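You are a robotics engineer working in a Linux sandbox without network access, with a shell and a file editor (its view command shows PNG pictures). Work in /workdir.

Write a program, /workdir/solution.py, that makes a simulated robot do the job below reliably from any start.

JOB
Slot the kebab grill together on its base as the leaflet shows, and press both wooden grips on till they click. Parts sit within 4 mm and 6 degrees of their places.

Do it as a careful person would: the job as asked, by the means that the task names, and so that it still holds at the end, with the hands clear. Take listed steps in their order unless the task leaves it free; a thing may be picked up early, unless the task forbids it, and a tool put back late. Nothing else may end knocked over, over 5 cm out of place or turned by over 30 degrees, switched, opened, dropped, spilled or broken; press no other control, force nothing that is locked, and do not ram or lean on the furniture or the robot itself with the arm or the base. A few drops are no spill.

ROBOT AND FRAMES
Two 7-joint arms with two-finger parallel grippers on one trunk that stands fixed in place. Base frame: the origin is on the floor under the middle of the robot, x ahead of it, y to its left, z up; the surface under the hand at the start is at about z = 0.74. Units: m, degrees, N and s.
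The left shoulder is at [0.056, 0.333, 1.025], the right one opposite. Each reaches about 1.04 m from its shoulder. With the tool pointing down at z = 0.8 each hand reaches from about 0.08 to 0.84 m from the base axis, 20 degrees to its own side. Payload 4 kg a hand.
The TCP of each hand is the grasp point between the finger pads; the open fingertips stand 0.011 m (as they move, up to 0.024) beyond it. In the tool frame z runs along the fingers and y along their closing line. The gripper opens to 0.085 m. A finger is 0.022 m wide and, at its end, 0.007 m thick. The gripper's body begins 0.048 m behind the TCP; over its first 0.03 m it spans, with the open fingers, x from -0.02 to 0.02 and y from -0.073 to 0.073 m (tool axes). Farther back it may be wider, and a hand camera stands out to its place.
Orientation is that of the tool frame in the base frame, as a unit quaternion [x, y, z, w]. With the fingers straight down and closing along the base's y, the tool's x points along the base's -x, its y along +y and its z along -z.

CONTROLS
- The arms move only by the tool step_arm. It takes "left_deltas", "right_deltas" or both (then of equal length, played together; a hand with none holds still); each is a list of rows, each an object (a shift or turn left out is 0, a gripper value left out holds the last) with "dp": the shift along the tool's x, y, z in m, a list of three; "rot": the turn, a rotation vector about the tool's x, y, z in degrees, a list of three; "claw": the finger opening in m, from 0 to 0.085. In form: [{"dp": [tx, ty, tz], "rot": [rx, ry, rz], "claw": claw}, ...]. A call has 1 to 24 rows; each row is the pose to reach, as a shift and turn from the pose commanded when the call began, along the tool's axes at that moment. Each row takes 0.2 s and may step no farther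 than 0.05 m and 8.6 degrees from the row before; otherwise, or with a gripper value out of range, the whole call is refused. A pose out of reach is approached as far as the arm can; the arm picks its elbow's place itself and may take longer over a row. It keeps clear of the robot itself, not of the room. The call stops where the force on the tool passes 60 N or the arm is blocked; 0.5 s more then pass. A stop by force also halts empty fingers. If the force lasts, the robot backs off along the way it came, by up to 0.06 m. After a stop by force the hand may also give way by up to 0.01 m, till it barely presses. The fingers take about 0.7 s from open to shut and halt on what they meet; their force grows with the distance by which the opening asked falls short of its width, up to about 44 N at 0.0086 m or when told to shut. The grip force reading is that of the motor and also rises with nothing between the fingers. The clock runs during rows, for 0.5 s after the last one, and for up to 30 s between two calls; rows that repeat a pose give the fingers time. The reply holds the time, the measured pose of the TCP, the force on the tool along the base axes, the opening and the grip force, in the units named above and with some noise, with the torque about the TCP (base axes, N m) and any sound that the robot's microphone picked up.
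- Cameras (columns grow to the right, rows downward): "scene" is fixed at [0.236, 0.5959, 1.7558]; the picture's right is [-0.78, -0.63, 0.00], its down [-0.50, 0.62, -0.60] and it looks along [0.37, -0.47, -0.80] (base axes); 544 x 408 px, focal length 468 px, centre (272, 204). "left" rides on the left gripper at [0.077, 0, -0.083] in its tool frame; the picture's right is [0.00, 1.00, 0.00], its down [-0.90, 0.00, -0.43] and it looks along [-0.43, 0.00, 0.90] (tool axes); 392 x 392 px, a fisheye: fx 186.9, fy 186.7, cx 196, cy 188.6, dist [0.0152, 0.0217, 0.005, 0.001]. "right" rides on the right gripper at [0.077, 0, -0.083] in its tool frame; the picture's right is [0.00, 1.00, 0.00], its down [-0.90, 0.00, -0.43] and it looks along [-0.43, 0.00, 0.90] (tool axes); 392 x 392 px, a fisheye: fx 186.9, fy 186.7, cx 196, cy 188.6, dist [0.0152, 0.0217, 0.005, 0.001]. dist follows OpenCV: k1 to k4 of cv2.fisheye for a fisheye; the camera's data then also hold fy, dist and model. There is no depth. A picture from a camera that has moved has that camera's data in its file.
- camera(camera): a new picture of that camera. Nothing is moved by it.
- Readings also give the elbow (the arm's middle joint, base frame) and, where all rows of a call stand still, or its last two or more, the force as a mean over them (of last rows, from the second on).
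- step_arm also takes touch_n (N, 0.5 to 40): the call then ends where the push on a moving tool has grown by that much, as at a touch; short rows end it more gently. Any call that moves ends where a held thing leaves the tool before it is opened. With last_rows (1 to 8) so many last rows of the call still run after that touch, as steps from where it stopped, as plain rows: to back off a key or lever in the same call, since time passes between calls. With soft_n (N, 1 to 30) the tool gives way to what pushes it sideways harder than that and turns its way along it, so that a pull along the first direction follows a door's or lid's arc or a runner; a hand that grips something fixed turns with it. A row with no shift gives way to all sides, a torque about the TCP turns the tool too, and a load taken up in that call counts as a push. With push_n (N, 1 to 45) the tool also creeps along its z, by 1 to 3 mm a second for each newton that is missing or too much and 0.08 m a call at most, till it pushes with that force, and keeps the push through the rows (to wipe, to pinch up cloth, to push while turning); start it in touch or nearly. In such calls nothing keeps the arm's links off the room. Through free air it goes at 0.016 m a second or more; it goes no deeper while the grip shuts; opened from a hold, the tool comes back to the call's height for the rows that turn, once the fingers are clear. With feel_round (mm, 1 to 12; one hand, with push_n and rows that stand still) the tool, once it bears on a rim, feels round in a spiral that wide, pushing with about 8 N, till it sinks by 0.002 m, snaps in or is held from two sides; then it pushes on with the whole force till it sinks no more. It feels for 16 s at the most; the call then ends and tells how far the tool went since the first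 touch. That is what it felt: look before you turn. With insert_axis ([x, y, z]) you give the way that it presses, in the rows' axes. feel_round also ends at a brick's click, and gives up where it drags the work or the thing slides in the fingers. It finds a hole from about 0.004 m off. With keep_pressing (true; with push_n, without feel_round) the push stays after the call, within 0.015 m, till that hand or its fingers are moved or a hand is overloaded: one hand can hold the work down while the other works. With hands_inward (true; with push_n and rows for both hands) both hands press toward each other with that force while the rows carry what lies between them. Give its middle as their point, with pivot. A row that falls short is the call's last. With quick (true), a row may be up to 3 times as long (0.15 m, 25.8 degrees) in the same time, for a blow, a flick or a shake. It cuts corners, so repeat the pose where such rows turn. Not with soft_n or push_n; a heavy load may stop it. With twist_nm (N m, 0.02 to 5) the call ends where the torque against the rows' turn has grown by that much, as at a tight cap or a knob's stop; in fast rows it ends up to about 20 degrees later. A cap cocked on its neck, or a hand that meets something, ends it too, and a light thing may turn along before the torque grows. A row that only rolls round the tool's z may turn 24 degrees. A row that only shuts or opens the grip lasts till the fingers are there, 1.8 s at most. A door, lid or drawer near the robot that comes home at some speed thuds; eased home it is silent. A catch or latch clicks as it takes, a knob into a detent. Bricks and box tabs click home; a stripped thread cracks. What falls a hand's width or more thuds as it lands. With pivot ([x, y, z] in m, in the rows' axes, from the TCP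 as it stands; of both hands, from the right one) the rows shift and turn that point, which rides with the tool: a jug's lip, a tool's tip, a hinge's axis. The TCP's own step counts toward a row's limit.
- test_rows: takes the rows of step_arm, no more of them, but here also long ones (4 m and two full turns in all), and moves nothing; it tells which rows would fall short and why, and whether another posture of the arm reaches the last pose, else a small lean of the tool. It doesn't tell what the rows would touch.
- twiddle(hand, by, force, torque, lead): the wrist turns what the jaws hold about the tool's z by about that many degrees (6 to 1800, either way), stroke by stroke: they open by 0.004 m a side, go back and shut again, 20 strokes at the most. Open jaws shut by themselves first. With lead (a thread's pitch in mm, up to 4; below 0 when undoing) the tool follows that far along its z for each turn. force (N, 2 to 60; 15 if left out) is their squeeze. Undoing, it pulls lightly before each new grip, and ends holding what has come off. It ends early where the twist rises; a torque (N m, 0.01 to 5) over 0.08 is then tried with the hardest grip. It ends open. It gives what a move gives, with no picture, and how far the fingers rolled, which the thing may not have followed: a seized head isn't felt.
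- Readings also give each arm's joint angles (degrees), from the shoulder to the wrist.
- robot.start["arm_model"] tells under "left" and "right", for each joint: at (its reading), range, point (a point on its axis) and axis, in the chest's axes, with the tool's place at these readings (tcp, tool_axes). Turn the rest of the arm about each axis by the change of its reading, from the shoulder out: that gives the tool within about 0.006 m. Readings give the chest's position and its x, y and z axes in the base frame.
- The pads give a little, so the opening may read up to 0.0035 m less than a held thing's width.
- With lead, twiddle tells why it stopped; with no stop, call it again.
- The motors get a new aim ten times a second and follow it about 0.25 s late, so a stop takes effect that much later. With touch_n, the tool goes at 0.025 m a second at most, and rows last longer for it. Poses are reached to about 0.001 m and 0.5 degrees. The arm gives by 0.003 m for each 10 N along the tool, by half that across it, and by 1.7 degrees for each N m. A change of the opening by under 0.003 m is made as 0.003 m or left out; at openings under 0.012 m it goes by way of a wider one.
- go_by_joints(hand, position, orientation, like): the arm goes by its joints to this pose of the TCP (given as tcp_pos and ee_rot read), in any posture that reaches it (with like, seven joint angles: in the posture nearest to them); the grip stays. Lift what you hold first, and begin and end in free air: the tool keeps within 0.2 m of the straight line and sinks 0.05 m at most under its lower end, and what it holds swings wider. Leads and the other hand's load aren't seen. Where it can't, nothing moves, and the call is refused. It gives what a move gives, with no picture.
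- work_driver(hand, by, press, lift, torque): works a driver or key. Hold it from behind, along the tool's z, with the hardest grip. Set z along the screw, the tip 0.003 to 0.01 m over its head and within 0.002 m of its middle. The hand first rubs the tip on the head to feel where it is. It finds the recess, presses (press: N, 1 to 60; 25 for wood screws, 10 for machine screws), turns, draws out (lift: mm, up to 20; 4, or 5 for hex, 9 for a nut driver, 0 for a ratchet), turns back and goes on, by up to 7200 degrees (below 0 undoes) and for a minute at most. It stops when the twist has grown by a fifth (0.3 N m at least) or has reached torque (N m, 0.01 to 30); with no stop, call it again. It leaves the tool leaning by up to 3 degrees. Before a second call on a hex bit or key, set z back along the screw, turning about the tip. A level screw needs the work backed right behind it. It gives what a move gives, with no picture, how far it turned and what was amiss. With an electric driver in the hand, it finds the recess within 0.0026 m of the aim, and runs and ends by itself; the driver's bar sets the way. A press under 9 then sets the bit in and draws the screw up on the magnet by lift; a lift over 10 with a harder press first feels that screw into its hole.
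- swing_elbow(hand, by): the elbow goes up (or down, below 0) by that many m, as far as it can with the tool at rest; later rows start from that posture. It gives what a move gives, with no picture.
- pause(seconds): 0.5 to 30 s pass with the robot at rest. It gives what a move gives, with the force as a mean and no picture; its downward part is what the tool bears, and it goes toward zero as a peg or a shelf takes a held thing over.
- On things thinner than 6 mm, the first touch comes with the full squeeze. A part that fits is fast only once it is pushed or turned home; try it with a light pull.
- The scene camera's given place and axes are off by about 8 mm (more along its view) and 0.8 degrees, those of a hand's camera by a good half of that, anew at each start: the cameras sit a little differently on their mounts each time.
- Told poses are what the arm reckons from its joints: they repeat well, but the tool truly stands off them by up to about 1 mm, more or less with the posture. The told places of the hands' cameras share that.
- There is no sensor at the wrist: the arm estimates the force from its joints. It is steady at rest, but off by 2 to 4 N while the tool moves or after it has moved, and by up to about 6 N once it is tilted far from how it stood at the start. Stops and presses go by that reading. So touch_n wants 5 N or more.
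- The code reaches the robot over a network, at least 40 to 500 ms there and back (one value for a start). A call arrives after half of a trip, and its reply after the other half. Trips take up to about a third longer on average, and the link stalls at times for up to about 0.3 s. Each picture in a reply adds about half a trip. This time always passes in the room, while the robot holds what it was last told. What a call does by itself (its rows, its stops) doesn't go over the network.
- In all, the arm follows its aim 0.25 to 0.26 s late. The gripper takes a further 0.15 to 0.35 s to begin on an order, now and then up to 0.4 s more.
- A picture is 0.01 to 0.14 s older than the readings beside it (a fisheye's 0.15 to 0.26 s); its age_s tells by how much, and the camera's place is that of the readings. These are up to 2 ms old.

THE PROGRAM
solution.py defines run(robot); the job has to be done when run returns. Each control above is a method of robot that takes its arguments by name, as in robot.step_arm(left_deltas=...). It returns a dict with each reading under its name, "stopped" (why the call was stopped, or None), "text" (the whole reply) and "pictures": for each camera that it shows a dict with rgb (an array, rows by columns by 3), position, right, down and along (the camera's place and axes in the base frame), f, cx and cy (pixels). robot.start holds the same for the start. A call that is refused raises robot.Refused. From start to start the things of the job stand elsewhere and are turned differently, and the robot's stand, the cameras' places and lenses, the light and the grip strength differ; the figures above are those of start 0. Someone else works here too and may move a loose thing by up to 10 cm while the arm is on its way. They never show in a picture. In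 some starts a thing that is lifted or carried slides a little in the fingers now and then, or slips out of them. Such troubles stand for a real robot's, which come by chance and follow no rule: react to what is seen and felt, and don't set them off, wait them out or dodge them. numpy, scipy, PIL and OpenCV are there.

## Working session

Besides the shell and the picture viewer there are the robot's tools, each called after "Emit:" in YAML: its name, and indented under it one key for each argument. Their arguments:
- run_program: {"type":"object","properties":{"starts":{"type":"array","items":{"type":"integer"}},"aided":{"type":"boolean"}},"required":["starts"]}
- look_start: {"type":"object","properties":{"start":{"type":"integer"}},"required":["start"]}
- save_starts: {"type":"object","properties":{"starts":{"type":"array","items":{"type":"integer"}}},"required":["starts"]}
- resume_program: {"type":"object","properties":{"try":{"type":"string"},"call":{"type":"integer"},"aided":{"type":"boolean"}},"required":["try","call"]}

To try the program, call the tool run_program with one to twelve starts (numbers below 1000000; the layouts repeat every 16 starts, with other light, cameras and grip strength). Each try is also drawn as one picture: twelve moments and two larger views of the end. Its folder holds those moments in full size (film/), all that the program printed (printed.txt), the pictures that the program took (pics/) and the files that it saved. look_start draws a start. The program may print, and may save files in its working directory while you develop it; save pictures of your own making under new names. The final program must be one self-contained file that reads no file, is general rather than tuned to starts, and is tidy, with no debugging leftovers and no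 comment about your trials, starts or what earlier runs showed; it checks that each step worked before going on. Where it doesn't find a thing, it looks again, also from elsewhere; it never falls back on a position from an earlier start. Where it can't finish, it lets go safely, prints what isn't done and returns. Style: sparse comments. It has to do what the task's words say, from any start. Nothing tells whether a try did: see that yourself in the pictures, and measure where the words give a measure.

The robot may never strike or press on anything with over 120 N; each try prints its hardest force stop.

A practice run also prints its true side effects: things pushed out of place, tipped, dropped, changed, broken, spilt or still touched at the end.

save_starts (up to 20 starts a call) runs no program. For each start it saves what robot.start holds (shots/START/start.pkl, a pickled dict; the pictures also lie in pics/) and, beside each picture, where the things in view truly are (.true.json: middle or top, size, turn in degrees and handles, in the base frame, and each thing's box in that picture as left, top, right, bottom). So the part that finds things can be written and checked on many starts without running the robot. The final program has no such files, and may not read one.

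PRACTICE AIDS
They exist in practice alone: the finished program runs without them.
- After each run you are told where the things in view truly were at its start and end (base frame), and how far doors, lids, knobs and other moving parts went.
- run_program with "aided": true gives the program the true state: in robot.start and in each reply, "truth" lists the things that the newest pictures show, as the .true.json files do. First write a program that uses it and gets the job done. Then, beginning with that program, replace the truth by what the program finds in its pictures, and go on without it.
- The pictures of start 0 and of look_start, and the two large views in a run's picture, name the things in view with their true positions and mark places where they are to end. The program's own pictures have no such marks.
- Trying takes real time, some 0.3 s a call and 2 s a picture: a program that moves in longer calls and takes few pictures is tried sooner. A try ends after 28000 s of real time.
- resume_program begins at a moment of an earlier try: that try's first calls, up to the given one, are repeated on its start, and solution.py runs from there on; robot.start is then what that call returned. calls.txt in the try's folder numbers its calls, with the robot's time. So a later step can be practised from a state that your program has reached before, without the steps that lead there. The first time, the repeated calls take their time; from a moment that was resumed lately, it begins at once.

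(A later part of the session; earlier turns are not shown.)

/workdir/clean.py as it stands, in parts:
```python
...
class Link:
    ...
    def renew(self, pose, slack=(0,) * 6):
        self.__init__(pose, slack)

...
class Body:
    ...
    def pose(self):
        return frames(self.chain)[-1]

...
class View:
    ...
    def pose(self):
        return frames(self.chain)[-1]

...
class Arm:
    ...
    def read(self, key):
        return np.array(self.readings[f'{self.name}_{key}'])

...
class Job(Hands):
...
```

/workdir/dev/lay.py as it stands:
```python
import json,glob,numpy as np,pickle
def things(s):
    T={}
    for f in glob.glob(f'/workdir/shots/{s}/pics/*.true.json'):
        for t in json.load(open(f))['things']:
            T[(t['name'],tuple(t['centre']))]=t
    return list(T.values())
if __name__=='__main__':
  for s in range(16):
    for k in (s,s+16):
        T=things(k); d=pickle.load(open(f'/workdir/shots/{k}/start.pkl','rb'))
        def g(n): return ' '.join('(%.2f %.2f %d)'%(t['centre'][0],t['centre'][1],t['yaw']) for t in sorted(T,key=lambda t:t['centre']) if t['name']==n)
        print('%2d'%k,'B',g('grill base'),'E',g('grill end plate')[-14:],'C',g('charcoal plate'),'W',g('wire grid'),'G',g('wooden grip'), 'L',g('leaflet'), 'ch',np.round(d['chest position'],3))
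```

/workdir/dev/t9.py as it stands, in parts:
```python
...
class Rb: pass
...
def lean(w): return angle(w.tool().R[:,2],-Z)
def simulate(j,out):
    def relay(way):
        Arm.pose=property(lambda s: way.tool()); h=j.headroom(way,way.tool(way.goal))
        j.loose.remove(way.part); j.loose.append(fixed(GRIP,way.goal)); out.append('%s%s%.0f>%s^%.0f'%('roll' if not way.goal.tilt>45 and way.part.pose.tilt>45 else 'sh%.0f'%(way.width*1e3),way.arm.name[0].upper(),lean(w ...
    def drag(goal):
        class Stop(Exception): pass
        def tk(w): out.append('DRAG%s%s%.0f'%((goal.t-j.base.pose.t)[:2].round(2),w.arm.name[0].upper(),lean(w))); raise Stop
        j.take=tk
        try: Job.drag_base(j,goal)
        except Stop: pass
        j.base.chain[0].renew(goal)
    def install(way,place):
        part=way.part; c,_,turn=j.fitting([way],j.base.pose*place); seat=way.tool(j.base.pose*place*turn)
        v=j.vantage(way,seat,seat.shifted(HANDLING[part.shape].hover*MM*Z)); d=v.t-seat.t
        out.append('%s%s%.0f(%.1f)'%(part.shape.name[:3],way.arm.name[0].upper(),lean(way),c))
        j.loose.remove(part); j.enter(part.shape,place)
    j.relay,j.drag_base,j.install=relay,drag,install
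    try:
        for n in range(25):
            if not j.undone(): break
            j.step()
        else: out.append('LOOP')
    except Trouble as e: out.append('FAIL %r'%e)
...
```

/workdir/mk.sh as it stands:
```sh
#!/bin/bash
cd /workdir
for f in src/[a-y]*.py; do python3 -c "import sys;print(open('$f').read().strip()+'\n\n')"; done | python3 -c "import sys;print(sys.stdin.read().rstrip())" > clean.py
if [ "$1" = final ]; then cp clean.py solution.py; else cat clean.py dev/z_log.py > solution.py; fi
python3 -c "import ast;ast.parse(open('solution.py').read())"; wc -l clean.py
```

```bash
cd /workdir && cat src/g_hand.py dev/z_log.py
```

```text
# Taking, carrying and fitting one part

Hold = collections.namedtuple('Hold', 'cost tool width opening')
# hover and mouths: the heights over its place at which a part is sighted, and where it can catch (mm).
# nudges: shifts to try where it catches (mm). slide: how far it may sit off in the fingers.
Handling = collections.namedtuple('Handling', 'holds hover mouths nudges slide')


def holds(x, y, z, yaw, leans, width, opening, cost=0.0, spare=2.0):
    """Tool poses that put the pads on one spot of a part, the fingertips clear of the table. Lengths in mm."""
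    found = []
    for lean in leans:
        sin, cos = math.sin(math.radians(lean)), math.cos(math.radians(lean))
        height = max(z * MM, fingertip(width * MM) * cos + 0.011 * abs(sin) + spare * MM)
        tool = flat(x * MM, y * MM, 0, yaw) * Pose([-0.012 * sin, 0, height], aim(0, lean))
        found.append(Hold(cost + abs(lean) / 20, tool, width * MM, opening * MM))
    return found


CROSS = np.array([(1, 0), (-1, 0), (0, 1), (0, -1)])
PLATE_SLIDE = 4, 0.3, 4, 0.25, 3, 0.2
SLIDES = [Pose([x * MM, 0, z * MM], rv(pitch * Y))
          for x, z, pitch in lattice(range(-12, 13, 3), range(-28, 3, 2), range(-15, 16, 3))]
WIRE_SPOTS = [(x, y, abs(x) / 12 + abs(y) / 40) for x, y in lattice((0, -18, 18, -34, 34), (0, -26.35, 26.35, -52.7, 52.7))]
WIRE_HOLDS = [hold for x, y, cost in WIRE_SPOTS for hold in holds(x, y, 0, 0, [0], 56.2, 70, cost + 0.3, 0.7)]
DEEP_HOLDS = [hold for x, y, cost in WIRE_SPOTS for hold in holds(x, y, 0, 0, range(-30, 31, 15), 56.2, 70, cost, -7)]
HANDLING = {
    END: Handling(holds(0, 0, 134, 0, range(0, 41, 10), 3, 28), 40, (24, 18),
                  [(1.3, 0), (-1.3, 0), (2.6, 0), (-2.6, 0)], PLATE_SLIDE),
    SIDE: Handling([hold for x in (0, -45, 45) for hold in holds(x, 0, 64, 0, range(0, 36, 7), 3, 28, abs(x) / 9)],
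                   88, (74, 40, 34), [(0, 1), (0, -1), (1.5, 0), (-1.5, 0)], PLATE_SLIDE),
    COAL: Handling(holds(0, 0, 36, 0, range(0, 31, 10), 3, 30), 120, (107, 77), 2 * CROSS, (4, 0.5, 3, 0.7, 3, 0.5)),
    GRID: Handling(WIRE_HOLDS + DEEP_HOLDS, 44, (34,), 3 * CROSS, (2, 0.3, 1, 0.4, 1.5, 0.3)),
    GRIP: Handling(holds(0, 0, 27, 0, range(0, 51, 10), 22, 46), 27, (15,),
                   [(0, 0.8), (0, -0.8), (2.5, 0), (-2.5, 0)], (1, 0.3, 2, 0.5, 0.6, 0.3))}


class Way:
    """One way to take a part: the arm, the part's pose in the tool and the fingers' openings."""

    def __init__(self, cost, arm, part, tool, hold):
        self.cost, self.arm, self.part, self.width, self.opening = cost, arm, part, hold.width, hold.opening
        self.held = tool.inv() * part.pose
        self.origin = self.goal = None

    def tool(self, pose=None):
        return (pose or self.part.pose) * self.held.inv()

    @property
    def gripped(self):
        return abs(self.arm.gap - self.width) < min(self.width - 0.001, 0.0045)


def cheapest(options):
    return min((option for option in options if option[0] < math.inf), key=lambda option: option[0], default=None)


class Hands(Bench):
    def __init__(self, robot):
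        super().__init__(robot)
        self.way, self.misses, self.spot = None, [], None

    def ways(self, part, choice=None, obstacles=None):
        obstacles = self.besides(part) if obstacles is None else obstacles
        frame = footing(part)
        for hold, turn in itertools.product(choice or HANDLING[part.shape].holds, TURNS):
            tool = frame * turn * hold.tool
            strains = [arm.strain(tool, tool.shifted(0.025 * Z)) for arm in self.arms]
            clear = min(strains) < math.inf and hand_room(tool, hold.opening, obstacles)
            cost = hold.cost + max(0.015 - clear, 0) * 100 + sum(tool.near(miss, 0.015, 15) for miss in self.misses)
            for arm, strain in zip(self.arms, strains):
                if clear > 0.003 and strain < math.inf:
                    yield Way(cost + strain, arm, part, tool, hold)

    def fitting(self, ways, pose):
        """Cost, way and half turn that bring a part to this pose most easily."""
        options = []
        for way, turn in itertools.product(ways, TURNS):
            seat = way.tool(pose * turn)
            hover = seat.shifted(HANDLING[way.part.shape].hover * MM * Z)
            options.append((way.cost + way.arm.strain(seat, hover), way, turn))
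        return cheapest(options) or (math.inf, None, None)

    def lookout(self, way):
        """A pose of the hand at which its camera has the part in clear view."""
        options = []
        for turn, lean, y in itertools.product((0, -40, 40), (0, 15, 30), (-0.11, 0.11)):
            R = aim(way.tool().yaw + turn, lean)
            aside = centre(way.part) + y * R[:, 1]
            tool = Pose(aside + R[:, 2] * (CLEAR + 0.05 - aside[2]) / R[2, 2], R)
            span = norm(way.arm.stretch(tool))
            options.append((min(way.arm.strain(tool), 9) + (abs(turn) + lean) / 60 + 2 * abs(span - 0.5), tool))
        return cheapest(options)[1]

    def sight(self, way):
        """Looks at the part from above and from close by; gives the pose over it, unless it lies otherwise."""
        arm, part, reckoned = way.arm, way.part, way.part.pose
        self.other(arm).park()
        arm.travel(self.lookout(way), way.opening)
        views = [self.look(arm)]
        self.locate(part, views)
        if not part.pose.near(reckoned, 0.015, 10):
            return None
        reckoned, up = part.pose, footing(part).R[:, 2]
        rise = up * (((part.pose(part.shape.rim) - way.tool().t) @ up).max() + 0.045)
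        arm.travel(way.tool().shifted(rise))
        views.append(self.look(arm))
        if self.track(part, views[1:]) < 0.5 or not part.pose.near(reckoned, 0.008, 5):
            self.misses.append(way.tool(reckoned))
            part.chain[0].renew(reckoned)
            return None
        self.track(part, views)
        if part.shape is GRIP:
            part.chain[0].renew(rolled_right(views, part, self.besides(part)).pose)
        return way.tool().shifted(rise) if part.pose.near(reckoned, 0.01, 20) else None

    def take(self, way):
        self.way, arm = way, way.arm
        over = self.sight(way)
        if not over:
            return False
        tool = way.tool()
        arm.go(over, exact=True)
        arm.move(tool.shifted(0.003 * Z), step=0.005, touch_n=9)
        if arm.pose.t[2] < tool.t[2] + 0.006:
            arm.go(tool, exact=True)
            arm.claw(max(way.width - 0.009, 0))
            if way.gripped:
                way.origin = tool
                return True
            arm.claw(way.opening)
        self.misses.append(tool)
        arm.go(over)
        return False

    def carry(self, way, goal, height=None):
        arm, part = way.arm, way.part
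        if part in self.loose:
            self.loose.remove(part)
            arm.go(arm.pose.shifted(0.025 * footing(part).R[:, 2]), step=0.008)
        hang = max(tool.t[2] - (tool * way.held)(part.shape.rim)[:, 2].min() for tool in (arm.pose, goal))
        arm.cross(goal, height or CLEAR + max(hang, 0.04), step=0.03)
        if not way.gripped:
            raise Trouble(f'the {part.shape.name} was lost on the way')

    def release(self, way, opening):
        way.origin = None
        way.arm.claw(opening)

    def vantage(self, way, seat, hover):
        """Where the free hand sees the held part and its place side on, clear of the working arm."""
        watcher, pose = self.other(way.arm), seat * way.held
        target = pose(way.part.shape.middle)
        worker = np.concatenate([way.arm.outline(tool) for tool in (seat, hover)])
        options = []
        for bearing, distance, side in itertools.product(range(0, 360, 10), (0.16, 0.2, 0.24, 0.3), (-90, 90)):
            out = rz(bearing) @ X
            R = rv(np.cross(Z, out) * 20) @ aim(bearing + side)
            tool = Pose(at(target + distance * out + 0.04 * rz(bearing - side) @ X, CLEAR + 0.04), R)
            cost = watcher.strain(tool) + 4 * abs(out @ pose.R[:, 0]) + 15 * distance + max(out[0], 0) * 4
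            if cost < math.inf:
                clear = norm(watcher.outline(tool)[:, None] - worker, axis=2).min()
                options.append((cost + max(0.17 - clear, 0) * 100 if clear > 0.135 else math.inf, tool))
        if not cheapest(options):
            raise Trouble('the free hand cannot get a view of the place')
        return cheapest(options)[1]

    def aimed_place(self, shape, place):
        """Where a part has to go as the end plates really stand."""
        nominal = self.base.pose * place
        if shape is END:
            return nominal
        ends = [self.fitted[socket].pose for socket in PLACES[END]]
        height = {SIDE: 0.1, COAL: 0.11, GRID: 0.07, GRIP: 0.15}[shape] * Z
        if shape is GRIP:
            end = ends[PLACES[GRIP].index(place)]
            return flat(*end(height)[:2], nominal.t[2], end.yaw)
        a, b = (end(height) for end in ends)
        return flat(*((a + b) / 2)[:2], self.base.pose.t[2], heading(b - a)) * place

    def watch(self, arm, *held):
        """Pictures from both hands, with the grill refitted to them."""
        views = [self.look(arm), self.look(self.other(arm))]
        views[1].tool.renew(views[1].tool.pose, (1.5, 1.5, 1.5, 0.3, 0.3, 0.3))
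        if self.track(self.base, views, held) < 0.5:
            self.locate(self.base, views)
        return views

    def gauge(self, way, place, turn):
        """Sees how the part sits in the fingers; gives the tool pose at which it is home."""
        arm, shape = way.arm, way.part.shape
        views = self.watch(arm, fixed(shape, arm.pose * way.held))
        pivot, tries = Pose(way.held.inv()(0.012 * Z)), []
        poses = [views[0].tool.pose * way.held * pivot * slid * pivot.inv() for slid in SLIDES]
        match = edge_match(views, shape, np.array([p.R for p in poses]), np.array([p.t for p in poses]))
        for slid in [Pose()] + [SLIDES[k] for k in np.argsort(-match)[:24:3]]:
            part = Body(shape, views[0].tool, Link(way.held * pivot * slid, HANDLING[shape].slide), Link(pivot.inv()))
            refit(views, [part], self.besides())
            part.rating = part.score - 0.1 * bool(tries)
            tries.append(part)
        part = max(tries, key=lambda body: body.rating)
        if part.score < (0.3 if shape is GRIP else 0.5):
            raise Trouble(f'the {shape.name} hangs askew in the fingers')
        fit(views, [part, loosen(self.base, 4, 2), *self.fitted.values()], self.loose, reaches=(4, 2.5, 2))
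        way.held = views[0].tool.pose.inv() * part.pose
        return arm.pose * views[0].tool.pose.inv() * way.tool(self.aimed_place(shape, place) * turn)

    def lower(self, way, seat):
        """Feels the part down into its place in small steps; where it catches, tries again a little aside."""
        arm, handling = way.arm, HANDLING[way.part.shape]
        nudges = [(seat * way.held).R @ at(nudge, 0) * MM for nudge in handling.nudges]
        height, aside = handling.mouths[0] + 6, np.zeros(3)
        arm.go(seat.shifted((height + 2) * MM * Z), step=0.01, exact=True)
        arm.shift(-2 * MM * Z)
        free = arm.push
        while height > 0:
            ahead = max(mouth for mouth in (*handling.mouths, 3) if mouth < height + 6)
            step = np.clip(height - ahead - 3, 2, 8)
            arm.shift(-step * MM * Z)
            height -= step
            if arm.push - free > 3.5:
                if height <= 8 or not nudges:
                    break
                arm.shift(8 * MM * Z)
                arm.shift(nudges[0] - aside)
                arm.shift(-2 * MM * Z)
                height, aside = height + 6, nudges.pop(0)
        return height <= 8

    def insert(self, way, place):
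        """Brings the held part over its place and into it, watched by the other hand."""
        arm, watcher, up = way.arm, self.other(way.arm), HANDLING[way.part.shape].hover * MM * Z
        turn = self.fitting([way], self.base.pose * place)[2] or Pose()
        seat = way.tool(self.base.pose * place * turn)
        for _ in range(6):
            hover = seat.shifted(up)
            if not all(arm.eased(tool).near(tool, 1, 1) for tool in (seat, hover)):
                raise Trouble('the grill is out of reach')
            if way.part in self.loose or not hover.near(arm.pose, 0.025, 12):
                watcher.park()
                self.carry(way, hover)
                watcher.travel(self.vantage(way, seat, hover), 0.0)
            arm.go(hover, step=0.01, exact=True)
            seat = self.gauge(way, place, turn)
            if seat.shifted(up).near(hover, 0.006, 2):
                base = self.base.pose
                if self.lower(way, seat) and self.watch(arm) and base.near(self.base.pose, 0.008, 3):
                    return
                arm.go(raised(arm.pose, hover.t[2]), step=0.005)
        raise Trouble(f'the {way.part.shape.name} does not go in')

    def press(self, arm, limit):
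        """Pushes straight down, harder and harder, till the grip clicks."""
        start, free, arm.heard = arm.pose, arm.push, ''
        for _ in range(30):
            if 'snap' in arm.heard or arm.push - free > limit or arm.pose.t[2] < start.t[2] - 0.012:
                break
            arm.shift(at(0.5 * (start.t - arm.pose.t), -0.002))
        arm.shift(max(arm.push - free, 0) * 0.0004 * Z)
        return 'snap' in arm.heard

    def install(self, way, place):
        arm, shape = way.arm, way.part.shape
        if not self.take(way):
            return
        self.insert(way, place)
        clicked = shape is not GRIP or self.press(arm, 30)
        self.release(way, way.width + 0.014)
        arm.go(raised(arm.pose, CLEAR + 0.04), step=0.02, exact=True)
        part = self.enter(shape, place)
        self.watch(arm)
        if part.score < (0.6 if shape is GRID else 0.4) or not part.pose.near(self.base.pose * place, 0.004, 5):
            del self.fitted[place]
            raise Trouble(f'the {shape.name} does not sit right')
        self.unclicked += [] if clicked else [place]
        self.other(arm).park()

    def click(self, place):
        """Presses a grip home with shut fingers."""
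        top = self.fitted[place].pose(0.026 * Z)
        options = []
        for arm, head, lean in itertools.product(self.arms, range(0, 360, 15), (0, 15, 30, 45)):
            R = aim(head, lean)
            tool = Pose(top - R @ [-0.011 * (lean > 0), 0, fingertip(0)], R)
            options.append((min(arm.strain(tool, tool.shifted(0.02 * Z)), 99) + lean / 10, arm, tool))
        _, arm, tool = cheapest(options)
        self.other(arm).park()
        arm.travel(tool.shifted(0.03 * Z), 0.0)
        arm.sink(tool)
        clicked = self.press(arm, 48)
        arm.go(tool.shifted(0.04 * Z))
        if not clicked:
            raise Trouble('a grip did not click')
        self.unclicked.remove(place)

    def let_go(self):
        """Puts back what is still held and parks both hands."""
        way, self.way = self.way, None
        if way:
            with contextlib.suppress(Trouble, self.robot.Refused):
                self.other(way.arm).park()
                if way.origin and way.gripped:
                    self.carry(way, way.origin.shifted(0.05 * Z))
                    way.arm.sink(way.origin)
            self.spot = centre(way.part) if way.part in self.loose else way.arm.pose.t
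            self.doubtful.append(way.part)
            if way.origin and way.gripped:
                self.release(way, way.opening)
        for arm in self.arms:
            with contextlib.suppress(Trouble, self.robot.Refused):
                arm.park()


# ---- development logging ----
import pickle as _pk, traceback as _tb, time as _time
np.set_printoptions(suppress=True, linewidth=220, precision=4)
_S = {'shots': [], 'log': open('log.txt', 'w'), 'job': None, 'truth': [], 'depth': 0, 'events': []}
_NAMES = {'grill base': BASE, 'grill end plate': END, 'grill side plate': SIDE, 'charcoal plate': COAL, 'wire grid': GRID, 'wooden grip': GRIP}
def _now(): return _S['job'].arms[0].readings['time'] if _S['job'] else 0
def L(*a):
    print('%6.1f' % _now(), ' ' * _S['depth'], *a, file=_S['log'], flush=True)
def _err(body):
    T = [t for t in _S['truth'] if _NAMES.get(t['name']) is body.shape]
    if not T: return ''
    t = min(T, key=lambda t: norm(centre(body) - t['centre']))
    return 'err %s t%.0f/%.0f' % (((centre(body) - t['centre']) * 1000).round(1), t['tilt'], body.pose.tilt)
def _show(x):
    if isinstance(x, Body): return '%s%s y%.0f' % (x.shape.name[:4], centre(x).round(3), x.pose.yaw)
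    if isinstance(x, Way): return '%s %s lean%.0f c%.1f' % (x.arm.name, _show(x.part) + ' w%.0f ' % (x.width * 1000) + _show(x.goal), angle(x.tool().R[:, 2], -Z), x.cost)
    if isinstance(x, Pose): return 'P%s y%.0f' % (x.t.round(3), x.yaw)
    if isinstance(x, (bool, np.bool_)): return str(x)
    if isinstance(x, float): return '%.2f' % x
    return ''
def _wrap(cls, name, after=None, quiet=False):
    if not hasattr(cls, name): return
    f = getattr(cls, name)
    def g(self, *a, **k):
        if not quiet: L('>' + name, *[_show(x) for x in a])
        _S['depth'] += 1; t0 = _time.process_time()
        try: r = f(self, *a, **k)
        except Trouble as e:
            L('TROUBLE in', name, e); raise
        finally: _S['depth'] -= 1
        if after: after(self, r, *a)
        elif r is not None: L('<' + name, _show(r), 'cpu %.0f' % (_time.process_time() - t0))
        return r
    setattr(cls, name, g)
_call = Arm.call
def _logged_call(self, control, **k):
    try: return _call(self, control, **k)
    finally:
        extra = [l for l in self.readings['text'].split('\n') if l and not l.startswith(('time', 'left', 'right', 'chest'))]
        if extra: L('  *', self.name, self.pose.t, 'F', self.read('ft_force'), 'gap', self.gap, [e[:160] for e in extra], self.read('joint angles').round())
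Arm.call = _logged_call
_follow = Arm.follow
def _logged_follow(self, poses, *a, **k):
    p0 = self.pose; r = _follow(self, poses, *a, **k)
    if not r and 'touch_n' not in k: L('  * SHORT', self.name, 'from', p0.t, 'to', poses[-1].t, poses[-1].R[:, 2].round(2), 'at', self.pose.t, self.pose.R[:, 2].round(2), 'off %.1f' % norm(rotvec(self.pose.R.T @ poses[-1].R)), len(poses), self.read('joint angles').round(), self.posture(poses[-1]).round())
    return r
Arm.follow = _logged_follow
def _look(self, arm):
    rep = self.robot.camera(camera=arm.name); d = dict(rep['pictures'][arm.name])
    d.update(cam=arm.name, truth=rep.get('truth'), tag='%.0f' % _now(), mount=(arm.mount.pose.t, arm.mount.pose.R),
             state={k: v for k, v in arm.readings.items() if k not in ('arm_model', 'pictures', 'text', 'truth')},
             bodies=[(b.shape.name, b.pose.t, b.pose.R) for b in self.besides()])
    if _S['shots'] and _S['shots'][-1]['tag'] == d['tag']: _S['truth'] = _S['truth'] + (d['truth'] or [])
    else: _S['truth'] = d['truth'] or []
    _S['shots'].append(d)
    v = View(d, arm.mount, [(a.pose, a.gap) for a in (arm, self.other(arm))]); v.n = len(_S['shots']) - 1
    return v
Bench.look = _look
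_fit = fit
def fit(views, bodies, *a, **k):
    _fit(views, bodies, *a, **k); _S['last'] = bodies
    for v in views:
        _S['shots'][v.n]['fit'] = ((v.pose.t, v.pose.R), [(b.shape.name, b.pose.t, b.pose.R) for b in bodies])
def _scores(bs): return ' '.join('%s %.2f/%d' % (b.shape.name[:4], b.score, b.seen) for b in bs)
def _after_gauge(self, seat, way, place, turn):
    d = way.arm.pose * way.held; g = seat * way.held; slid = way.first.inv() * way.held if hasattr(way, 'first') else Pose()
    L('gauge #%d' % (len(_S['shots']) - 2), 'off', ((d.inv() * g).t * 1000).round(1), rotvec(d.R.T @ g.R).round(2), 'slid', (slid.t * 1000).round(1), rotvec(slid.R).round(1), _scores(_S['last']), _err(_S['last'][0]))
def _after_take(self, ok, way):
    if ok: way.first = way.held; L('<take', _show(way), 'gap', way.arm.gap, 'force', way.arm.read('grip_force'), 'span %.3f' % norm(way.arm.stretch(way.arm.pose)), way.arm.read('joint angles').round())
    else: L('<take none', len(self.misses), 'gap', way.arm.gap)
def _after_track(self, r, part, views, *a):
    L('track', [v.n for v in views][:3], _show(part), _scores(_S['last']), _err(part),
      *(['play'] + [(b.chain[1].x * b.chain[1].sigma * [1e3, 1e3, 1e3, 1, 1, 1]).round(1) for b in list(self.fitted.values())[-2:]] if part is self.base else []))
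def _after_survey(self, r):
    for b in self.grill + self.loose: L('  ', _show(b), '%.2f' % b.score, _err(b))
_shift = Arm.shift
def _logged_shift(self, d):
    p = self.pose.t; _shift(self, d)
    _S.setdefault('steps', []).append('%.1f:%.1f%s' % ((self.pose.t[2] - 0.74) * 1000, self.push, '' if norm(d[:2]) < 5e-4 else '~'))
Arm.shift = _logged_shift
def _after_steps(self, r, *a):
    L('steps', r, ' '.join(_S.pop('steps', [])), *(['seat %.1f' % ((a[1].t[2] - 0.74) * 1000), 'F', a[0].arm.read('ft_force')] if len(a) > 1 and isinstance(a[1], Pose) else []))
_wrap(Bench, 'survey', lambda s, r, v: _after_survey(s, r)); _wrap(Bench, 'review', lambda s, r, *a: _after_survey(s, r)); _wrap(Bench, 'track', _after_track, True)
_wrap(Bench, 'find', lambda s, r, sh, *a: s.ground is not None and L('find', sh.name, r and (_show(r), '%.2f' % r.rating, _err(r))), True)
_wrap(Bench, 'find_fallen', lambda s, r, sh, *a: L('fallen', sh.name, r and (_show(r), '%.2f' % r.rating, r.tumbled, _err(r))), True)
_wrap(Hands, 'take', _after_take, True); _wrap(Hands, 'gauge', _after_gauge, True); _wrap(Hands, 'lower', _after_steps, True); _wrap(Hands, 'press', _after_steps, True)
for _n in ('base_goal', 'vantage', 'headroom'): _wrap(Job, _n, None, True)
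for _n in 'install click relay drag let_go'.split(): _wrap(Job, _n)
_work = Job.work
def _logged_work(self, *a):
    try: _work(self, *a)
    except Exception as e:
        L('SETBACK', repr(e), _truth_now(self.robot) if _S['truth'] else ''); raise
Job.work = _logged_work
def _truth_now(robot):
    return [(t['name'][-10:], t['centre'], t['yaw'], t['tilt']) for t in robot.camera(camera='scene').get('truth') or [] if t['name'] in _NAMES]
_rolled = rolled_right
def rolled_right(views, grip, others):
    b = _rolled(views, grip, others); L('rolled', 'cap', b.pose.R[:, 2].round(2), 'rating %.2f' % b.rating, [(t['yaw'], t['tilt']) for t in _S['truth'] if t['name'] == 'wooden grip' and norm(centre(b) - t['centre']) < .02][:1]); return b
_init = Bench.__init__
def _logged_init(self, robot): _init(self, robot); _S['job'] = self
Bench.__init__ = _logged_init
_tour = Bench.tour
def _logged_tour(self, n):
    r = _tour(self, n); _S['truth'] = [t for d in _S['shots'][-8:] for t in d['truth'] or []]; L('tour', len(_S['shots']) - 8); return r
Bench.tour = _logged_tour
def _verdict(robot):
    T = {}
    for c in ('left', 'right', 'scene'):
        for t in robot.camera(camera=c).get('truth') or []:
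            if t['name'] in _NAMES: T[t['name'], tuple(t['centre'])] = t
    base = [t for t in T.values() if t['name'] == 'grill base']
    if not base: return
    B = flat(*base[0]['centre'][:2], TABLE, base[0]['yaw']); out = []; worst = 0
    for t in T.values():
        sh = _NAMES[t['name']]
        if sh is BASE: continue
        e = min((B.inv()(t['centre']) - p(sh.middle) for p in PLACES[sh]), key=norm) * 1000
        worst = max(worst, norm(e)); out.append('%s%s' % (sh.name[:4], e.round().astype(int)) + (' t%d' % t['tilt'] if t['tilt'] > 1 else ''))
    L('VERDICT', 'OK' if worst < 4 and len(out) == 8 else 'BAD', len(out), 'worst %.1f' % worst, *out)
_run = run
def run(robot):
    try: _run(robot)
    except Exception:
        L(' < '.join(l.strip() for l in _tb.format_exc().splitlines()[::-1] if l.startswith('    ') and '^' not in l and '~' not in l and 'try:' not in l)[:500], _tb.format_exc().splitlines()[-1]); print(_tb.format_exc().splitlines()[-1])
    finally:
        if _S['truth']: _verdict(robot)
        _pk.dump(_S['shots'], open('shots.pkl', 'wb'))
```

```bash
cd /workdir && python3 - <<'E'
s=open('dev/t9.py').read()
a=s.index("    def drag(goal):"); b=s.index("    def install(way,place):")
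s=s[:a]+'''    def drag(part,goal,choice):
        class Stop(Exception): pass
        def tk(w): out.append('DRAG-%s%s%s%.0f'%(part.shape.name[:4],(goal.t-part.pose.t)[:2].round(2),w.arm.name[0].upper(),lean(w))); raise Stop
        j.take=tk
        try: Job.drag(j,part,goal,choice)
        except Stop: pass
        part.chain[0].renew(goal)
'''+s[b:]
s=s.replace("j.relay,j.drag_base,j.install","j.relay,j.drag,j.install")
open('dev/t9.py','w').write(s)
E
export OMP_NUM_THREADS=1
(python3 dev/t9.py "range(0,8)" > /tmp/a.txt 2>&1 & python3 dev/t9.py "range(8,16)" > /tmp/b.txt 2>&1; wait); cat /tmp/a.txt /tmp/b.txt
```

```text
 0 sh26L0>[0.7  0.18]^9 sh26R0>[ 0.6  -0.15]^6 DRAG-base[-0.11 -0.  ]L0 endL40(3.1) endL0(2.3) sidL0(0.0) sidL7(0.4) chaR0(0.0) DRAG-wire[-0.02 -0.  ]R0 wirR0(1.8) sh26R0>[ 0.6  -0.25]^6 rollR25>[ 0.6  -0.25]^5 wooR0(0.0) sh26L10>[ 0.58 -0.2 ]^22 sh26R0>[ 0.6  -0.25]^6 rollR25>[ 0.6  -0.25]^5 wooR30(3.0) 13s
 1 endL0(0.0) endL0(0.0) sidL0(0.0) sidL0(0.0) chaR0(0.0) wirR0(0.3) sh26R0>[ 0.55 -0.27]^12 rollR25>[ 0.55 -0.27]^5 wooR0(0.0) sh26R0>[ 0.55 -0.27]^22 rollR25>[ 0.55 -0.27]^5 wooR10(1.0) 4s
 2 sh26R20>[ 0.65 -0.27]^9 sh26R0>[ 0.52 -0.07]^6 endL30(2.1) endL10(2.8) sidR28(3.5) sidL0(0.4) chaR10(0.5) wirR0(1.3) sh26R30>[ 0.6  -0.42]^19 rollR25>[ 0.6  -0.42]^5 wooR0(0.0) sh26R0>[ 0.63 -0.32]^6 rollR25>[ 0.63 -0.32]^5 wooR20(1.0) 3s
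 3 sh26R0>[ 0.68 -0.25]^9 DRAG-base[-0.07 -0.  ]L0 endL0(0.0) endL20(4.1) sidL0(0.0) sidL35(2.8) chaR10(0.5) wirR0(1.8) sh26R0>[ 0.63 -0.3 ]^7 rollR25>[ 0.63 -0.3 ]^5 wooR0(0.0) sh26R10>[ 0.6 -0.3]^22 rollR25>[ 0.6 -0.3]^5 wooR20(1.0) 6s
 4 endL0(0.0) endL0(0.0) sidL0(0.0) sidL0(0.0) chaR0(0.0) wirR0(0.3) sh26R0>[ 0.5  -0.25]^6 rollR25>[ 0.5  -0.25]^5 wooR0(0.0) sh26L0>[ 0.48 -0.2 ]^22 rollR25>[ 0.48 -0.2 ]^5 wooR10(0.5) 2s
 5 endL0(0.0) endL0(0.0) sidL0(0.0) sidL0(0.0) chaR10(0.5) wirR0(0.3) sh26R10>[ 0.48 -0.2 ]^19 rollR25>[ 0.48 -0.2 ]^5 wooR0(0.0) sh26R0>[0.38 0.15]^6 rollR25>[0.38 0.15]^5 wooL0(0.0) 2s
 6 sh26L10>[0.48 0.3 ]^6 sh26L10>[ 0.65 -0.1 ]^9 DRAG-base[-0.06 -0.01]L0 endL0(0.0) endL20(2.9) sidL0(0.0) sidL7(0.4) chaR20(1.1) DRAG-wire[-0.04 -0.1 ]R0 wirR0(4.2) sh26R0>[ 0.63 -0.2 ]^6 rollR25>[ 0.63 -0.2 ]^5 wooR0(0.0) sh26L0>[ 0.52 -0.17]^22 rollR25>[ 0.52 -0.17]^5 wooL0(0.8) 7s
 7 endR20(2.4) endL0(0.0) sidR0(1.4) sidL0(0.0) chaR0(0.0) wirR0(0.3) sh26L0>[ 0.38 -0.25]^6 sh26R0>[ 0.48 -0.42]^7 rollR25>[ 0.48 -0.42]^5 wooR0(0.0) sh26L0>[ 0.4  -0.02]^12 rollR25>[ 0.4  -0.02]^5 wooR0(0.0) 6s
 8 endL0(0.4) endL0(0.0) sidL0(0.0) sidL0(0.0) chaR10(0.7) wirR0(1.7) sh26L0>[ 0.5  -0.17]^6 rollR25>[ 0.5  -0.17]^5 wooR0(0.4) sh26R10>[ 0.58 -0.1 ]^6 rollR25>[ 0.58 -0.1 ]^5 wooL10(0.5) 2s
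 9 DRAG-base[ 0.   -0.02]L0 endL0(0.0) endL0(0.0) sidL0(0.0) sidL0(0.2) chaR10(0.5) wirR0(1.6) sh26L0>[ 0.5  -0.17]^6 rollR25>[ 0.5  -0.17]^5 wooR0(0.0) sh26L0>[ 0.5  -0.17]^18 rollR25>[ 0.5  -0.17]^5 wooL0(0.7) 2s
10 endL0(0.0) endL0(0.0) sidL0(0.0) sidL0(0.0) chaR0(0.0) wirR0(0.3) sh26L0>[ 0.43 -0.25]^22 sh26R0>[ 0.55 -0.3 ]^6 rollR25>[ 0.55 -0.3 ]^5 wooR0(0.0) sh26R30>[ 0.6  -0.25]^24 rollR25>[ 0.6  -0.25]^5 wooR10(0.9) 7s
11 endL20(1.0) endL0(0.0) sidL0(0.0) sidL28(2.3) chaR20(1.4) wirR0(2.4) sh26R0>[ 0.55 -0.27]^10 rollR25>[ 0.55 -0.27]^5 wooR0(0.0) sh26R0>[ 0.55 -0.27]^12 rollR25>[ 0.55 -0.27]^5 wooR20(1.4) 2s
12 DRAG-base[-0.03 -0.02]L0 endL10(0.5) endL0(0.0) sidL0(0.0) sidL7(0.4) chaR0(0.0) wirR0(0.3) sh26R0>[ 0.55 -0.3 ]^13 rollR25>[ 0.55 -0.3 ]^5 wooR0(0.0) sh26R0>[ 0.6  -0.25]^22 rollR25>[ 0.6  -0.25]^5 wooL20(2.5) 5s
13 sh26R20>[ 0.63 -0.12]^12 DRAG-base[-0.1 -0. ]R0 endL40(3.1) endL0(2.4) sidL7(0.4) sidL0(0.0) chaR10(0.5) wirR0(2.0) sh26R0>[ 0.63 -0.22]^6 rollR25>[ 0.63 -0.22]^5 wooR0(0.0) sh26R0>[ 0.58 -0.2 ]^6 rollR25>[ 0.58 -0.2 ]^5 wooR50(2.5) 6s
14 endL0(0.0) endL10(0.5) sidL0(0.0) sidL14(0.8) chaR10(0.5) wirR0(1.0) sh26R0>[ 0.48 -0.22]^12 rollR25>[ 0.48 -0.22]^5 wooR0(0.0) sh26R0>[ 0.48 -0.22]^9 rollR25>[ 0.48 -0.22]^5 wooR20(1.6) 2s
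15 sh26L10>[0.63 0.2 ]^15 DRAG-base[-0.06 -0.  ]L0 endL0(0.0) endL40(3.1) sidL0(0.0) sidL0(0.0) chaR0(0.4) wirR0(0.3) sh26L20>[ 0.6  -0.22]^22 rollR25>[ 0.6  -0.22]^5 wooR0(0.0) sh26R0>[ 0.53 -0.17]^6 rollR25>[ 0.53 -0.17]^5 wooR40(2.0) 4s
```

```bash
cd /workdir && ./mk.sh
```

```text
1502 clean.py
```

Emit:
run_program:
  starts: [16,17,19,20,21,29,10,22,23,24,27,30]
  aided: true

```text
start 16: the program ran to its end; ended at 1723 s after 1161 calls; force stops 0; side effects: none; picture: runs/019_start16/film.png
truly, at the start (base frame, m): grill base middle [0.721, 0.007, 0.758], turned 177.0 degrees; grill end plate middle [0.682, 0.34, 0.827], turned 0.0 degrees; grill end plate middle [0.746, 0.34, 0.827], turned 0.0 degrees; grill side plate middle [0.554, 0.34, 0.792], turned -90.0 degrees; grill side plate middle [0.618, 0.34, 0.792], turned -90.0 degrees; charcoal plate middle [0.571, -0.324, 0.761], turned 73.0 degrees; wire grid middle [0.78, -0.256, 0.759], turned 90.0 degrees; wooden grip middle [0.494, 0.004, 0.751], turned 159.0 degrees; wooden grip middle [0.505, -0.113, 0.751], turned 96.0 degrees
truly, at the end (base frame, m): grill base middle [0.616, 0.027, 0.758], turned 177.0 degrees; grill end plate middle [0.731, 0.021, 0.827], turned 178.0 degrees; grill end plate middle [0.502, 0.032, 0.827], turned 178.0 degrees; grill side plate middle [0.614, -0.037, 0.832], turned -3.0 degrees; grill side plate middle [0.619, 0.091, 0.832], turned 177.0 degrees; charcoal plate middle [0.618, 0.028, 0.816], turned -3.0 degrees; wire grid middle [0.616, 0.028, 0.887], turned 177.0 degrees; wooden grip middle [0.502, 0.032, 0.9], turned -2.0 degrees; wooden grip middle [0.731, 0.021, 0.9], turned -3.0 degrees
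Setback: the part slipped out of the fingers
Setback: the part slipped out of the fingers
Setback: the part slipped out of the fingers
The grill is put together.

start 17: the program ran to its end; ended at 1124 s after 753 calls; force stops 0; side effects: none; picture: runs/019_start17/film.png
truly, at the start (base frame, m): grill base middle [0.555, 0.038, 0.758], turned -90.0 degrees; grill end plate middle [0.532, 0.39, 0.827], turned 0.0 degrees; grill end plate middle [0.596, 0.39, 0.827], turned 0.0 degrees; grill side plate middle [0.404, 0.39, 0.792], turned -90.0 degrees; grill side plate middle [0.468, 0.39, 0.792], turned -90.0 degrees; charcoal plate middle [0.397, -0.285, 0.761], turned -105.0 degrees; wire grid middle [0.606, -0.283, 0.759], turned -100.0 degrees; wooden grip middle [0.403, 0.025, 0.751], turned -98.0 degrees; wooden grip middle [0.329, -0.006, 0.751], turned -4.0 degrees
truly, at the end (base frame, m): grill base middle [0.555, 0.038, 0.758], turned -90.0 degrees; grill end plate middle [0.554, 0.153, 0.827], turned -90.0 degrees; grill end plate middle [0.555, -0.077, 0.827], turned -90.0 degrees; grill side plate middle [0.491, 0.038, 0.832], turned 90.0 degrees; grill side plate middle [0.619, 0.038, 0.832], turned -90.0 degrees; charcoal plate middle [0.556, 0.037, 0.816], turned -90.0 degrees; wire grid middle [0.556, 0.039, 0.887], turned -89.0 degrees; wooden grip middle [0.554, 0.153, 0.9], turned 90.0 degrees; wooden grip middle [0.555, -0.077, 0.9], turned 90.0 degrees
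The grill is put together.

start 19: the program ran to its end; ended at 1158 s after 816 calls; force stops 0; side effects: none; picture: runs/019_start19/film.png
truly, at the start (base frame, m): grill base middle [0.719, -0.021, 0.758], turned -90.0 degrees; grill end plate middle [0.682, 0.29, 0.827], turned 0.0 degrees; grill end plate middle [0.746, 0.29, 0.827], turned 0.0 degrees; grill side plate middle [0.554, 0.29, 0.792], turned -90.0 degrees; grill side plate middle [0.618, 0.29, 0.792], turned -90.0 degrees; charcoal plate middle [0.53, -0.312, 0.761], turned -83.0 degrees; wire grid middle [0.747, -0.417, 0.759], turned 116.0 degrees; wooden grip middle [0.484, 0.25, 0.751], turned -13.0 degrees; wooden grip middle [0.563, -0.066, 0.751], turned 47.0 degrees
truly, at the end (base frame, m): grill base middle [0.657, -0.024, 0.758], turned -91.0 degrees; grill end plate middle [0.658, 0.091, 0.827], turned -91.0 degrees; grill end plate middle [0.655, -0.139, 0.827], turned 89.0 degrees; grill side plate middle [0.593, -0.023, 0.832], turned 89.0 degrees; grill side plate middle [0.721, -0.025, 0.832], turned -91.0 degrees; charcoal plate middle [0.657, -0.022, 0.816], turned -91.0 degrees; wire grid middle [0.657, -0.023, 0.887], turned 90.0 degrees; wooden grip middle [0.655, -0.138, 0.9], turned 89.0 degrees; wooden grip middle [0.658, 0.091, 0.9], turned -91.0 degrees
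The grill is put together.

start 20: the program ran to its end; ended at 865 s after 458 calls; force stops 0; side effects: none; picture: runs/019_start20/film.png
truly, at the start (base frame, m): grill base middle [0.525, 0.031, 0.758], turned 177.0 degrees; grill end plate middle [0.532, 0.29, 0.827], turned 0.0 degrees; grill end plate middle [0.596, 0.29, 0.827], turned 0.0 degrees; grill side plate middle [0.404, 0.29, 0.792], turned -90.0 degrees; grill side plate middle [0.468, 0.29, 0.792], turned -90.0 degrees; charcoal plate middle [0.438, -0.432, 0.761], turned -87.0 degrees; wire grid middle [0.659, -0.253, 0.759], turned -101.0 degrees; wooden grip middle [0.345, 0.198, 0.751], turned 62.0 degrees; wooden grip middle [0.501, -0.248, 0.751], turned 35.0 degrees
truly, at the end (base frame, m): grill base middle [0.525, 0.031, 0.758], turned 177.0 degrees; grill end plate middle [0.686, 0.174, 0.762], turned -113.0 degrees; grill end plate middle [0.41, 0.037, 0.827], turned 177.0 degrees; grill side plate middle [0.404, 0.29, 0.792], turned -90.0 degrees; grill side plate middle [0.468, 0.29, 0.792], turned -90.0 degrees; charcoal plate middle [0.438, -0.432, 0.761], turned -87.0 degrees; wire grid middle [0.659, -0.253, 0.759], turned -101.0 degrees; wooden grip middle [0.345, 0.198, 0.751], turned 62.0 degrees; wooden grip middle [0.501, -0.248, 0.751], turned 35.0 degrees
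Setback: the part slipped out of the fingers
Setback: the end plate is out of reach
Setback: the end plate is out of reach
Setback: the end plate is out of reach
Setback: the end plate is out of reach
Setback: the end plate is not where it was
Not done: end plate not fitted, side plate not fitted, side plate not fitted, charcoal plate not fitted, wire grid not fitted, wooden grip not fitted, wooden grip not fitted

start 21: the program ran to its end; ended at 1119 s after 808 calls; force stops 0; side effects: none; picture: runs/019_start21/film.png
truly, at the start (base frame, m): grill base middle [0.58, 0.068, 0.758], turned 85.0 degrees; grill end plate middle [0.582, 0.39, 0.827], turned 0.0 degrees; grill end plate middle [0.646, 0.39, 0.827], turned 0.0 degrees; grill side plate middle [0.454, 0.39, 0.792], turned -90.0 degrees; grill side plate middle [0.518, 0.39, 0.792], turned -90.0 degrees; charcoal plate middle [0.434, -0.257, 0.761], turned -97.0 degrees; wire grid middle [0.673, -0.372, 0.759], turned 5.0 degrees; wooden grip middle [0.376, 0.199, 0.751], turned -132.0 degrees; wooden grip middle [0.43, 0.107, 0.751], turned -167.0 degrees
truly, at the end (base frame, m): grill base middle [0.58, 0.068, 0.758], turned 85.0 degrees; grill end plate middle [0.591, 0.183, 0.827], turned -95.0 degrees; grill end plate middle [0.571, -0.046, 0.827], turned -95.0 degrees; grill side plate middle [0.645, 0.063, 0.832], turned -95.0 degrees; grill side plate middle [0.517, 0.074, 0.832], turned -95.0 degrees; charcoal plate middle [0.581, 0.069, 0.816], turned -95.0 degrees; wire grid middle [0.583, 0.069, 0.887], turned -95.0 degrees; wooden grip middle [0.591, 0.183, 0.9], turned -95.0 degrees; wooden grip middle [0.571, -0.046, 0.9], turned 85.0 degrees
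Setback: the part slipped out of the fingers
The grill is put together.

start 29: the program ran to its end; ended at 1137 s after 833 calls; force stops 0; side effects: none; picture: runs/019_start29/film.png
truly, at the start (base frame, m): grill base middle [0.716, 0.04, 0.758], turned -3.0 degrees; grill end plate middle [0.682, 0.34, 0.827], turned 0.0 degrees; grill end plate middle [0.746, 0.34, 0.827], turned 0.0 degrees; grill side plate middle [0.554, 0.34, 0.792], turned -90.0 degrees; grill side plate middle [0.618, 0.34, 0.792], turned -90.0 degrees; charcoal plate middle [0.53, -0.298, 0.761], turned -82.0 degrees; wire grid middle [0.759, -0.302, 0.759], turned 96.0 degrees; wooden grip middle [0.508, 0.178, 0.751], turned -180.0 degrees; wooden grip middle [0.512, -0.1, 0.751], turned 35.0 degrees
truly, at the end (base frame, m): grill base middle [0.62, 0.043, 0.758], turned -2.0 degrees; grill end plate middle [0.735, 0.039, 0.827], turned 178.0 degrees; grill end plate middle [0.505, 0.048, 0.827], turned 178.0 degrees; grill side plate middle [0.618, -0.021, 0.832], turned -2.0 degrees; grill side plate middle [0.623, 0.108, 0.832], turned 178.0 degrees; charcoal plate middle [0.621, 0.043, 0.816], turned 178.0 degrees; wire grid middle [0.619, 0.044, 0.887], turned 178.0 degrees; wooden grip middle [0.506, 0.048, 0.9], turned -2.0 degrees; wooden grip middle [0.735, 0.039, 0.9], turned 178.0 degrees
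The grill is put together.

start 10: the program ran to its end; ended at 942 s after 514 calls; force stops 0; side effects: none; picture: runs/019_start10/film.png
truly, at the start (base frame, m): grill base middle [0.529, 0.021, 0.758], turned 89.0 degrees; grill end plate middle [0.582, 0.34, 0.827], turned 0.0 degrees; grill end plate middle [0.646, 0.34, 0.827], turned 0.0 degrees; grill side plate middle [0.454, 0.34, 0.792], turned -90.0 degrees; grill side plate middle [0.518, 0.34, 0.792], turned -90.0 degrees; charcoal plate middle [0.447, -0.333, 0.761], turned -87.0 degrees; wire grid middle [0.626, -0.338, 0.759], turned 90.0 degrees; wooden grip middle [0.379, 0.073, 0.751], turned -45.0 degrees; wooden grip middle [0.705, 0.111, 0.751], turned -129.0 degrees
truly, at the end (base frame, m): grill base middle [0.529, 0.021, 0.758], turned 89.0 degrees; grill end plate middle [0.527, -0.094, 0.827], turned -91.0 degrees; grill end plate middle [0.707, 0.235, 0.761], turned -24.0 degrees; grill side plate middle [0.454, 0.34, 0.792], turned -90.0 degrees; grill side plate middle [0.518, 0.34, 0.792], turned -90.0 degrees; charcoal plate middle [0.447, -0.333, 0.761], turned -87.0 degrees; wire grid middle [0.626, -0.338, 0.759], turned 90.0 degrees; wooden grip middle [0.379, 0.073, 0.751], turned -45.0 degrees; wooden grip middle [0.705, 0.111, 0.751], turned -129.0 degrees
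Setback: the part slipped out of the fingers
Setback: the end plate is out of reach
Setback: the end plate is not to be seen
Setback: the end plate is not to be seen
Setback: the end plate is not to be seen
Setback: the end plate is not where it was
Setback: the end plate is out of reach
Not done: end plate not fitted, side plate not fitted, side plate not fitted, charcoal plate not fitted, wire grid not fitted, wooden grip not fitted, wooden grip not fitted

start 22: the program ran to its end; ended at 2448 s after 1358 calls; force stops 0; side effects: none; picture: runs/019_start22/film.png
truly, at the start (base frame, m): grill base middle [0.68, 0.12, 0.758], turned -90.0 degrees; grill end plate middle [0.682, 0.44, 0.827], turned 0.0 degrees; grill end plate middle [0.746, 0.44, 0.827], turned 0.0 degrees; grill side plate middle [0.554, 0.44, 0.792], turned -90.0 degrees; grill side plate middle [0.618, 0.44, 0.792], turned -90.0 degrees; charcoal plate middle [0.559, -0.173, 0.761], turned -79.0 degrees; wire grid middle [0.797, -0.159, 0.759], turned 91.0 degrees; wooden grip middle [0.487, 0.285, 0.751], turned -138.0 degrees; wooden grip middle [0.52, 0.187, 0.751], turned 143.0 degrees
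truly, at the end (base frame, m): grill base middle [0.627, 0.114, 0.758], turned -90.0 degrees; grill end plate middle [0.626, -0.001, 0.827], turned -90.0 degrees; grill end plate middle [0.626, 0.229, 0.827], turned -90.0 degrees; grill side plate middle [0.69, 0.115, 0.832], turned -90.0 degrees; grill side plate middle [0.562, 0.114, 0.832], turned -90.0 degrees; charcoal plate middle [0.627, 0.114, 0.816], turned -90.0 degrees; wire grid middle [0.627, 0.115, 0.887], turned 90.0 degrees; wooden grip middle [0.561, -0.086, 0.778], turned 102.0 degrees; wooden grip middle [0.626, 0.0, 0.9], turned 90.0 degrees
Setback: the part slipped out of the fingers
Setback: the part slipped out of the fingers
Setback: the wooden grip is not to be seen
Setback: no grip is in reach
Setback: the wooden grip is not to be seen
Setback: no grip is in reach
Setback: no grip is in reach
Setback: no grip is in reach
Not done: wooden grip not fitted

start 23: the program ran to its end; ended at 1137 s after 801 calls; force stops 0; side effects: none; picture: runs/019_start23/film.png
truly, at the start (base frame, m): grill base middle [0.597, -0.118, 0.758], turned 77.0 degrees; grill end plate middle [0.532, 0.24, 0.827], turned 0.0 degrees; grill end plate middle [0.596, 0.24, 0.827], turned 0.0 degrees; grill side plate middle [0.404, 0.24, 0.792], turned -90.0 degrees; grill side plate middle [0.468, 0.24, 0.792], turned -90.0 degrees; charcoal plate middle [0.39, -0.419, 0.761], turned -90.0 degrees; wire grid middle [0.602, -0.475, 0.759], turned -165.0 degrees; wooden grip middle [0.4, -0.097, 0.751], turned -50.0 degrees; wooden grip middle [0.401, -0.215, 0.751], turned -70.0 degrees
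truly, at the end (base frame, m): grill base middle [0.597, -0.118, 0.758], turned 77.0 degrees; grill end plate middle [0.571, -0.229, 0.827], turned -103.0 degrees; grill end plate middle [0.622, -0.005, 0.827], turned -103.0 degrees; grill side plate middle [0.659, -0.132, 0.832], turned -103.0 degrees; grill side plate middle [0.534, -0.102, 0.832], turned -103.0 degrees; charcoal plate middle [0.597, -0.119, 0.816], turned -103.0 degrees; wire grid middle [0.597, -0.116, 0.887], turned -103.0 degrees; wooden grip middle [0.622, -0.005, 0.9], turned 77.0 degrees; wooden grip middle [0.571, -0.229, 0.9], turned 77.0 degrees
The grill is put together.

start 24: the program ran to its end; ended at 1119 s after 782 calls; force stops 0; side effects: none; picture: runs/019_start24/film.png
truly, at the start (base frame, m): grill base middle [0.567, 0.119, 0.758], turned 172.0 degrees; grill end plate middle [0.582, 0.39, 0.827], turned 0.0 degrees; grill end plate middle [0.646, 0.39, 0.827], turned 0.0 degrees; grill side plate middle [0.454, 0.39, 0.792], turned -90.0 degrees; grill side plate middle [0.518, 0.39, 0.792], turned -90.0 degrees; charcoal plate middle [0.427, -0.238, 0.761], turned -81.0 degrees; wire grid middle [0.669, -0.271, 0.759], turned -77.0 degrees; wooden grip middle [0.628, -0.082, 0.751], turned 145.0 degrees; wooden grip middle [0.484, -0.061, 0.751], turned -124.0 degrees
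truly, at the end (base frame, m): grill base middle [0.567, 0.119, 0.758], turned 172.0 degrees; grill end plate middle [0.453, 0.135, 0.827], turned 173.0 degrees; grill end plate middle [0.681, 0.105, 0.827], turned -7.0 degrees; grill side plate middle [0.575, 0.184, 0.832], turned 172.0 degrees; grill side plate middle [0.559, 0.056, 0.832], turned 172.0 degrees; charcoal plate middle [0.568, 0.121, 0.816], turned 172.0 degrees; wire grid middle [0.565, 0.121, 0.887], turned -8.0 degrees; wooden grip middle [0.453, 0.135, 0.9], turned 173.0 degrees
The grill is put together.

start 27: the program ran to its end; ended at 1204 s after 788 calls; force stops 0; side effects: none; picture: runs/019_start27/film.png
truly, at the start (base frame, m): grill base middle [0.651, 0.017, 0.758], turned 93.0 degrees; grill end plate middle [0.632, 0.34, 0.827], turned 0.0 degrees; grill end plate middle [0.696, 0.34, 0.827], turned 0.0 degrees; grill side plate middle [0.504, 0.34, 0.792], turned -90.0 degrees; grill side plate middle [0.568, 0.34, 0.792], turned -90.0 degrees; charcoal plate middle [0.492, -0.299, 0.761], turned -88.0 degrees; wire grid middle [0.675, -0.308, 0.759], turned -93.0 degrees; wooden grip middle [0.468, 0.105, 0.751], turned -147.0 degrees; wooden grip middle [0.45, -0.039, 0.751], turned -54.0 degrees
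truly, at the end (base frame, m): grill base middle [0.651, 0.017, 0.758], turned 93.0 degrees; grill end plate middle [0.644, 0.132, 0.827], turned -87.0 degrees; grill end plate middle [0.658, -0.097, 0.827], turned -87.0 degrees; grill side plate middle [0.587, 0.014, 0.832], turned 94.0 degrees; grill side plate middle [0.715, 0.021, 0.832], turned 94.0 degrees; charcoal plate middle [0.652, 0.017, 0.816], turned -87.0 degrees; wire grid middle [0.651, 0.017, 0.887], turned -86.0 degrees; wooden grip middle [0.644, 0.132, 0.9], turned 94.0 degrees; wooden grip middle [0.658, -0.097, 0.9], turned 94.0 degrees
The grill is put together.

start 30: the program ran to its end; ended at 1100 s after 815 calls; force stops 0; side effects: none; picture: runs/019_start30/film.png
truly, at the start (base frame, m): grill base middle [0.611, 0.047, 0.758], turned -85.0 degrees; grill end plate middle [0.582, 0.39, 0.827], turned 0.0 degrees; grill end plate middle [0.646, 0.39, 0.827], turned 0.0 degrees; grill side plate middle [0.454, 0.39, 0.792], turned -90.0 degrees; grill side plate middle [0.518, 0.39, 0.792], turned -90.0 degrees; charcoal plate middle [0.427, -0.275, 0.761], turned -103.0 degrees; wire grid middle [0.663, -0.25, 0.759], turned -94.0 degrees; wooden grip middle [0.449, -0.033, 0.751], turned -152.0 degrees; wooden grip middle [0.4, 0.156, 0.751], turned -62.0 degrees
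truly, at the end (base frame, m): grill base middle [0.611, 0.047, 0.758], turned -85.0 degrees; grill end plate middle [0.602, 0.161, 0.827], turned -85.0 degrees; grill end plate middle [0.62, -0.068, 0.827], turned -85.0 degrees; grill side plate middle [0.547, 0.041, 0.832], turned 94.0 degrees; grill side plate middle [0.675, 0.052, 0.832], turned 94.0 degrees; charcoal plate middle [0.613, 0.047, 0.816], turned -85.0 degrees; wire grid middle [0.612, 0.048, 0.887], turned -86.0 degrees; wooden grip middle [0.62, -0.068, 0.9], turned 95.0 degrees; wooden grip middle [0.602, 0.161, 0.9], turned 95.0 degrees
The grill is put together.
```

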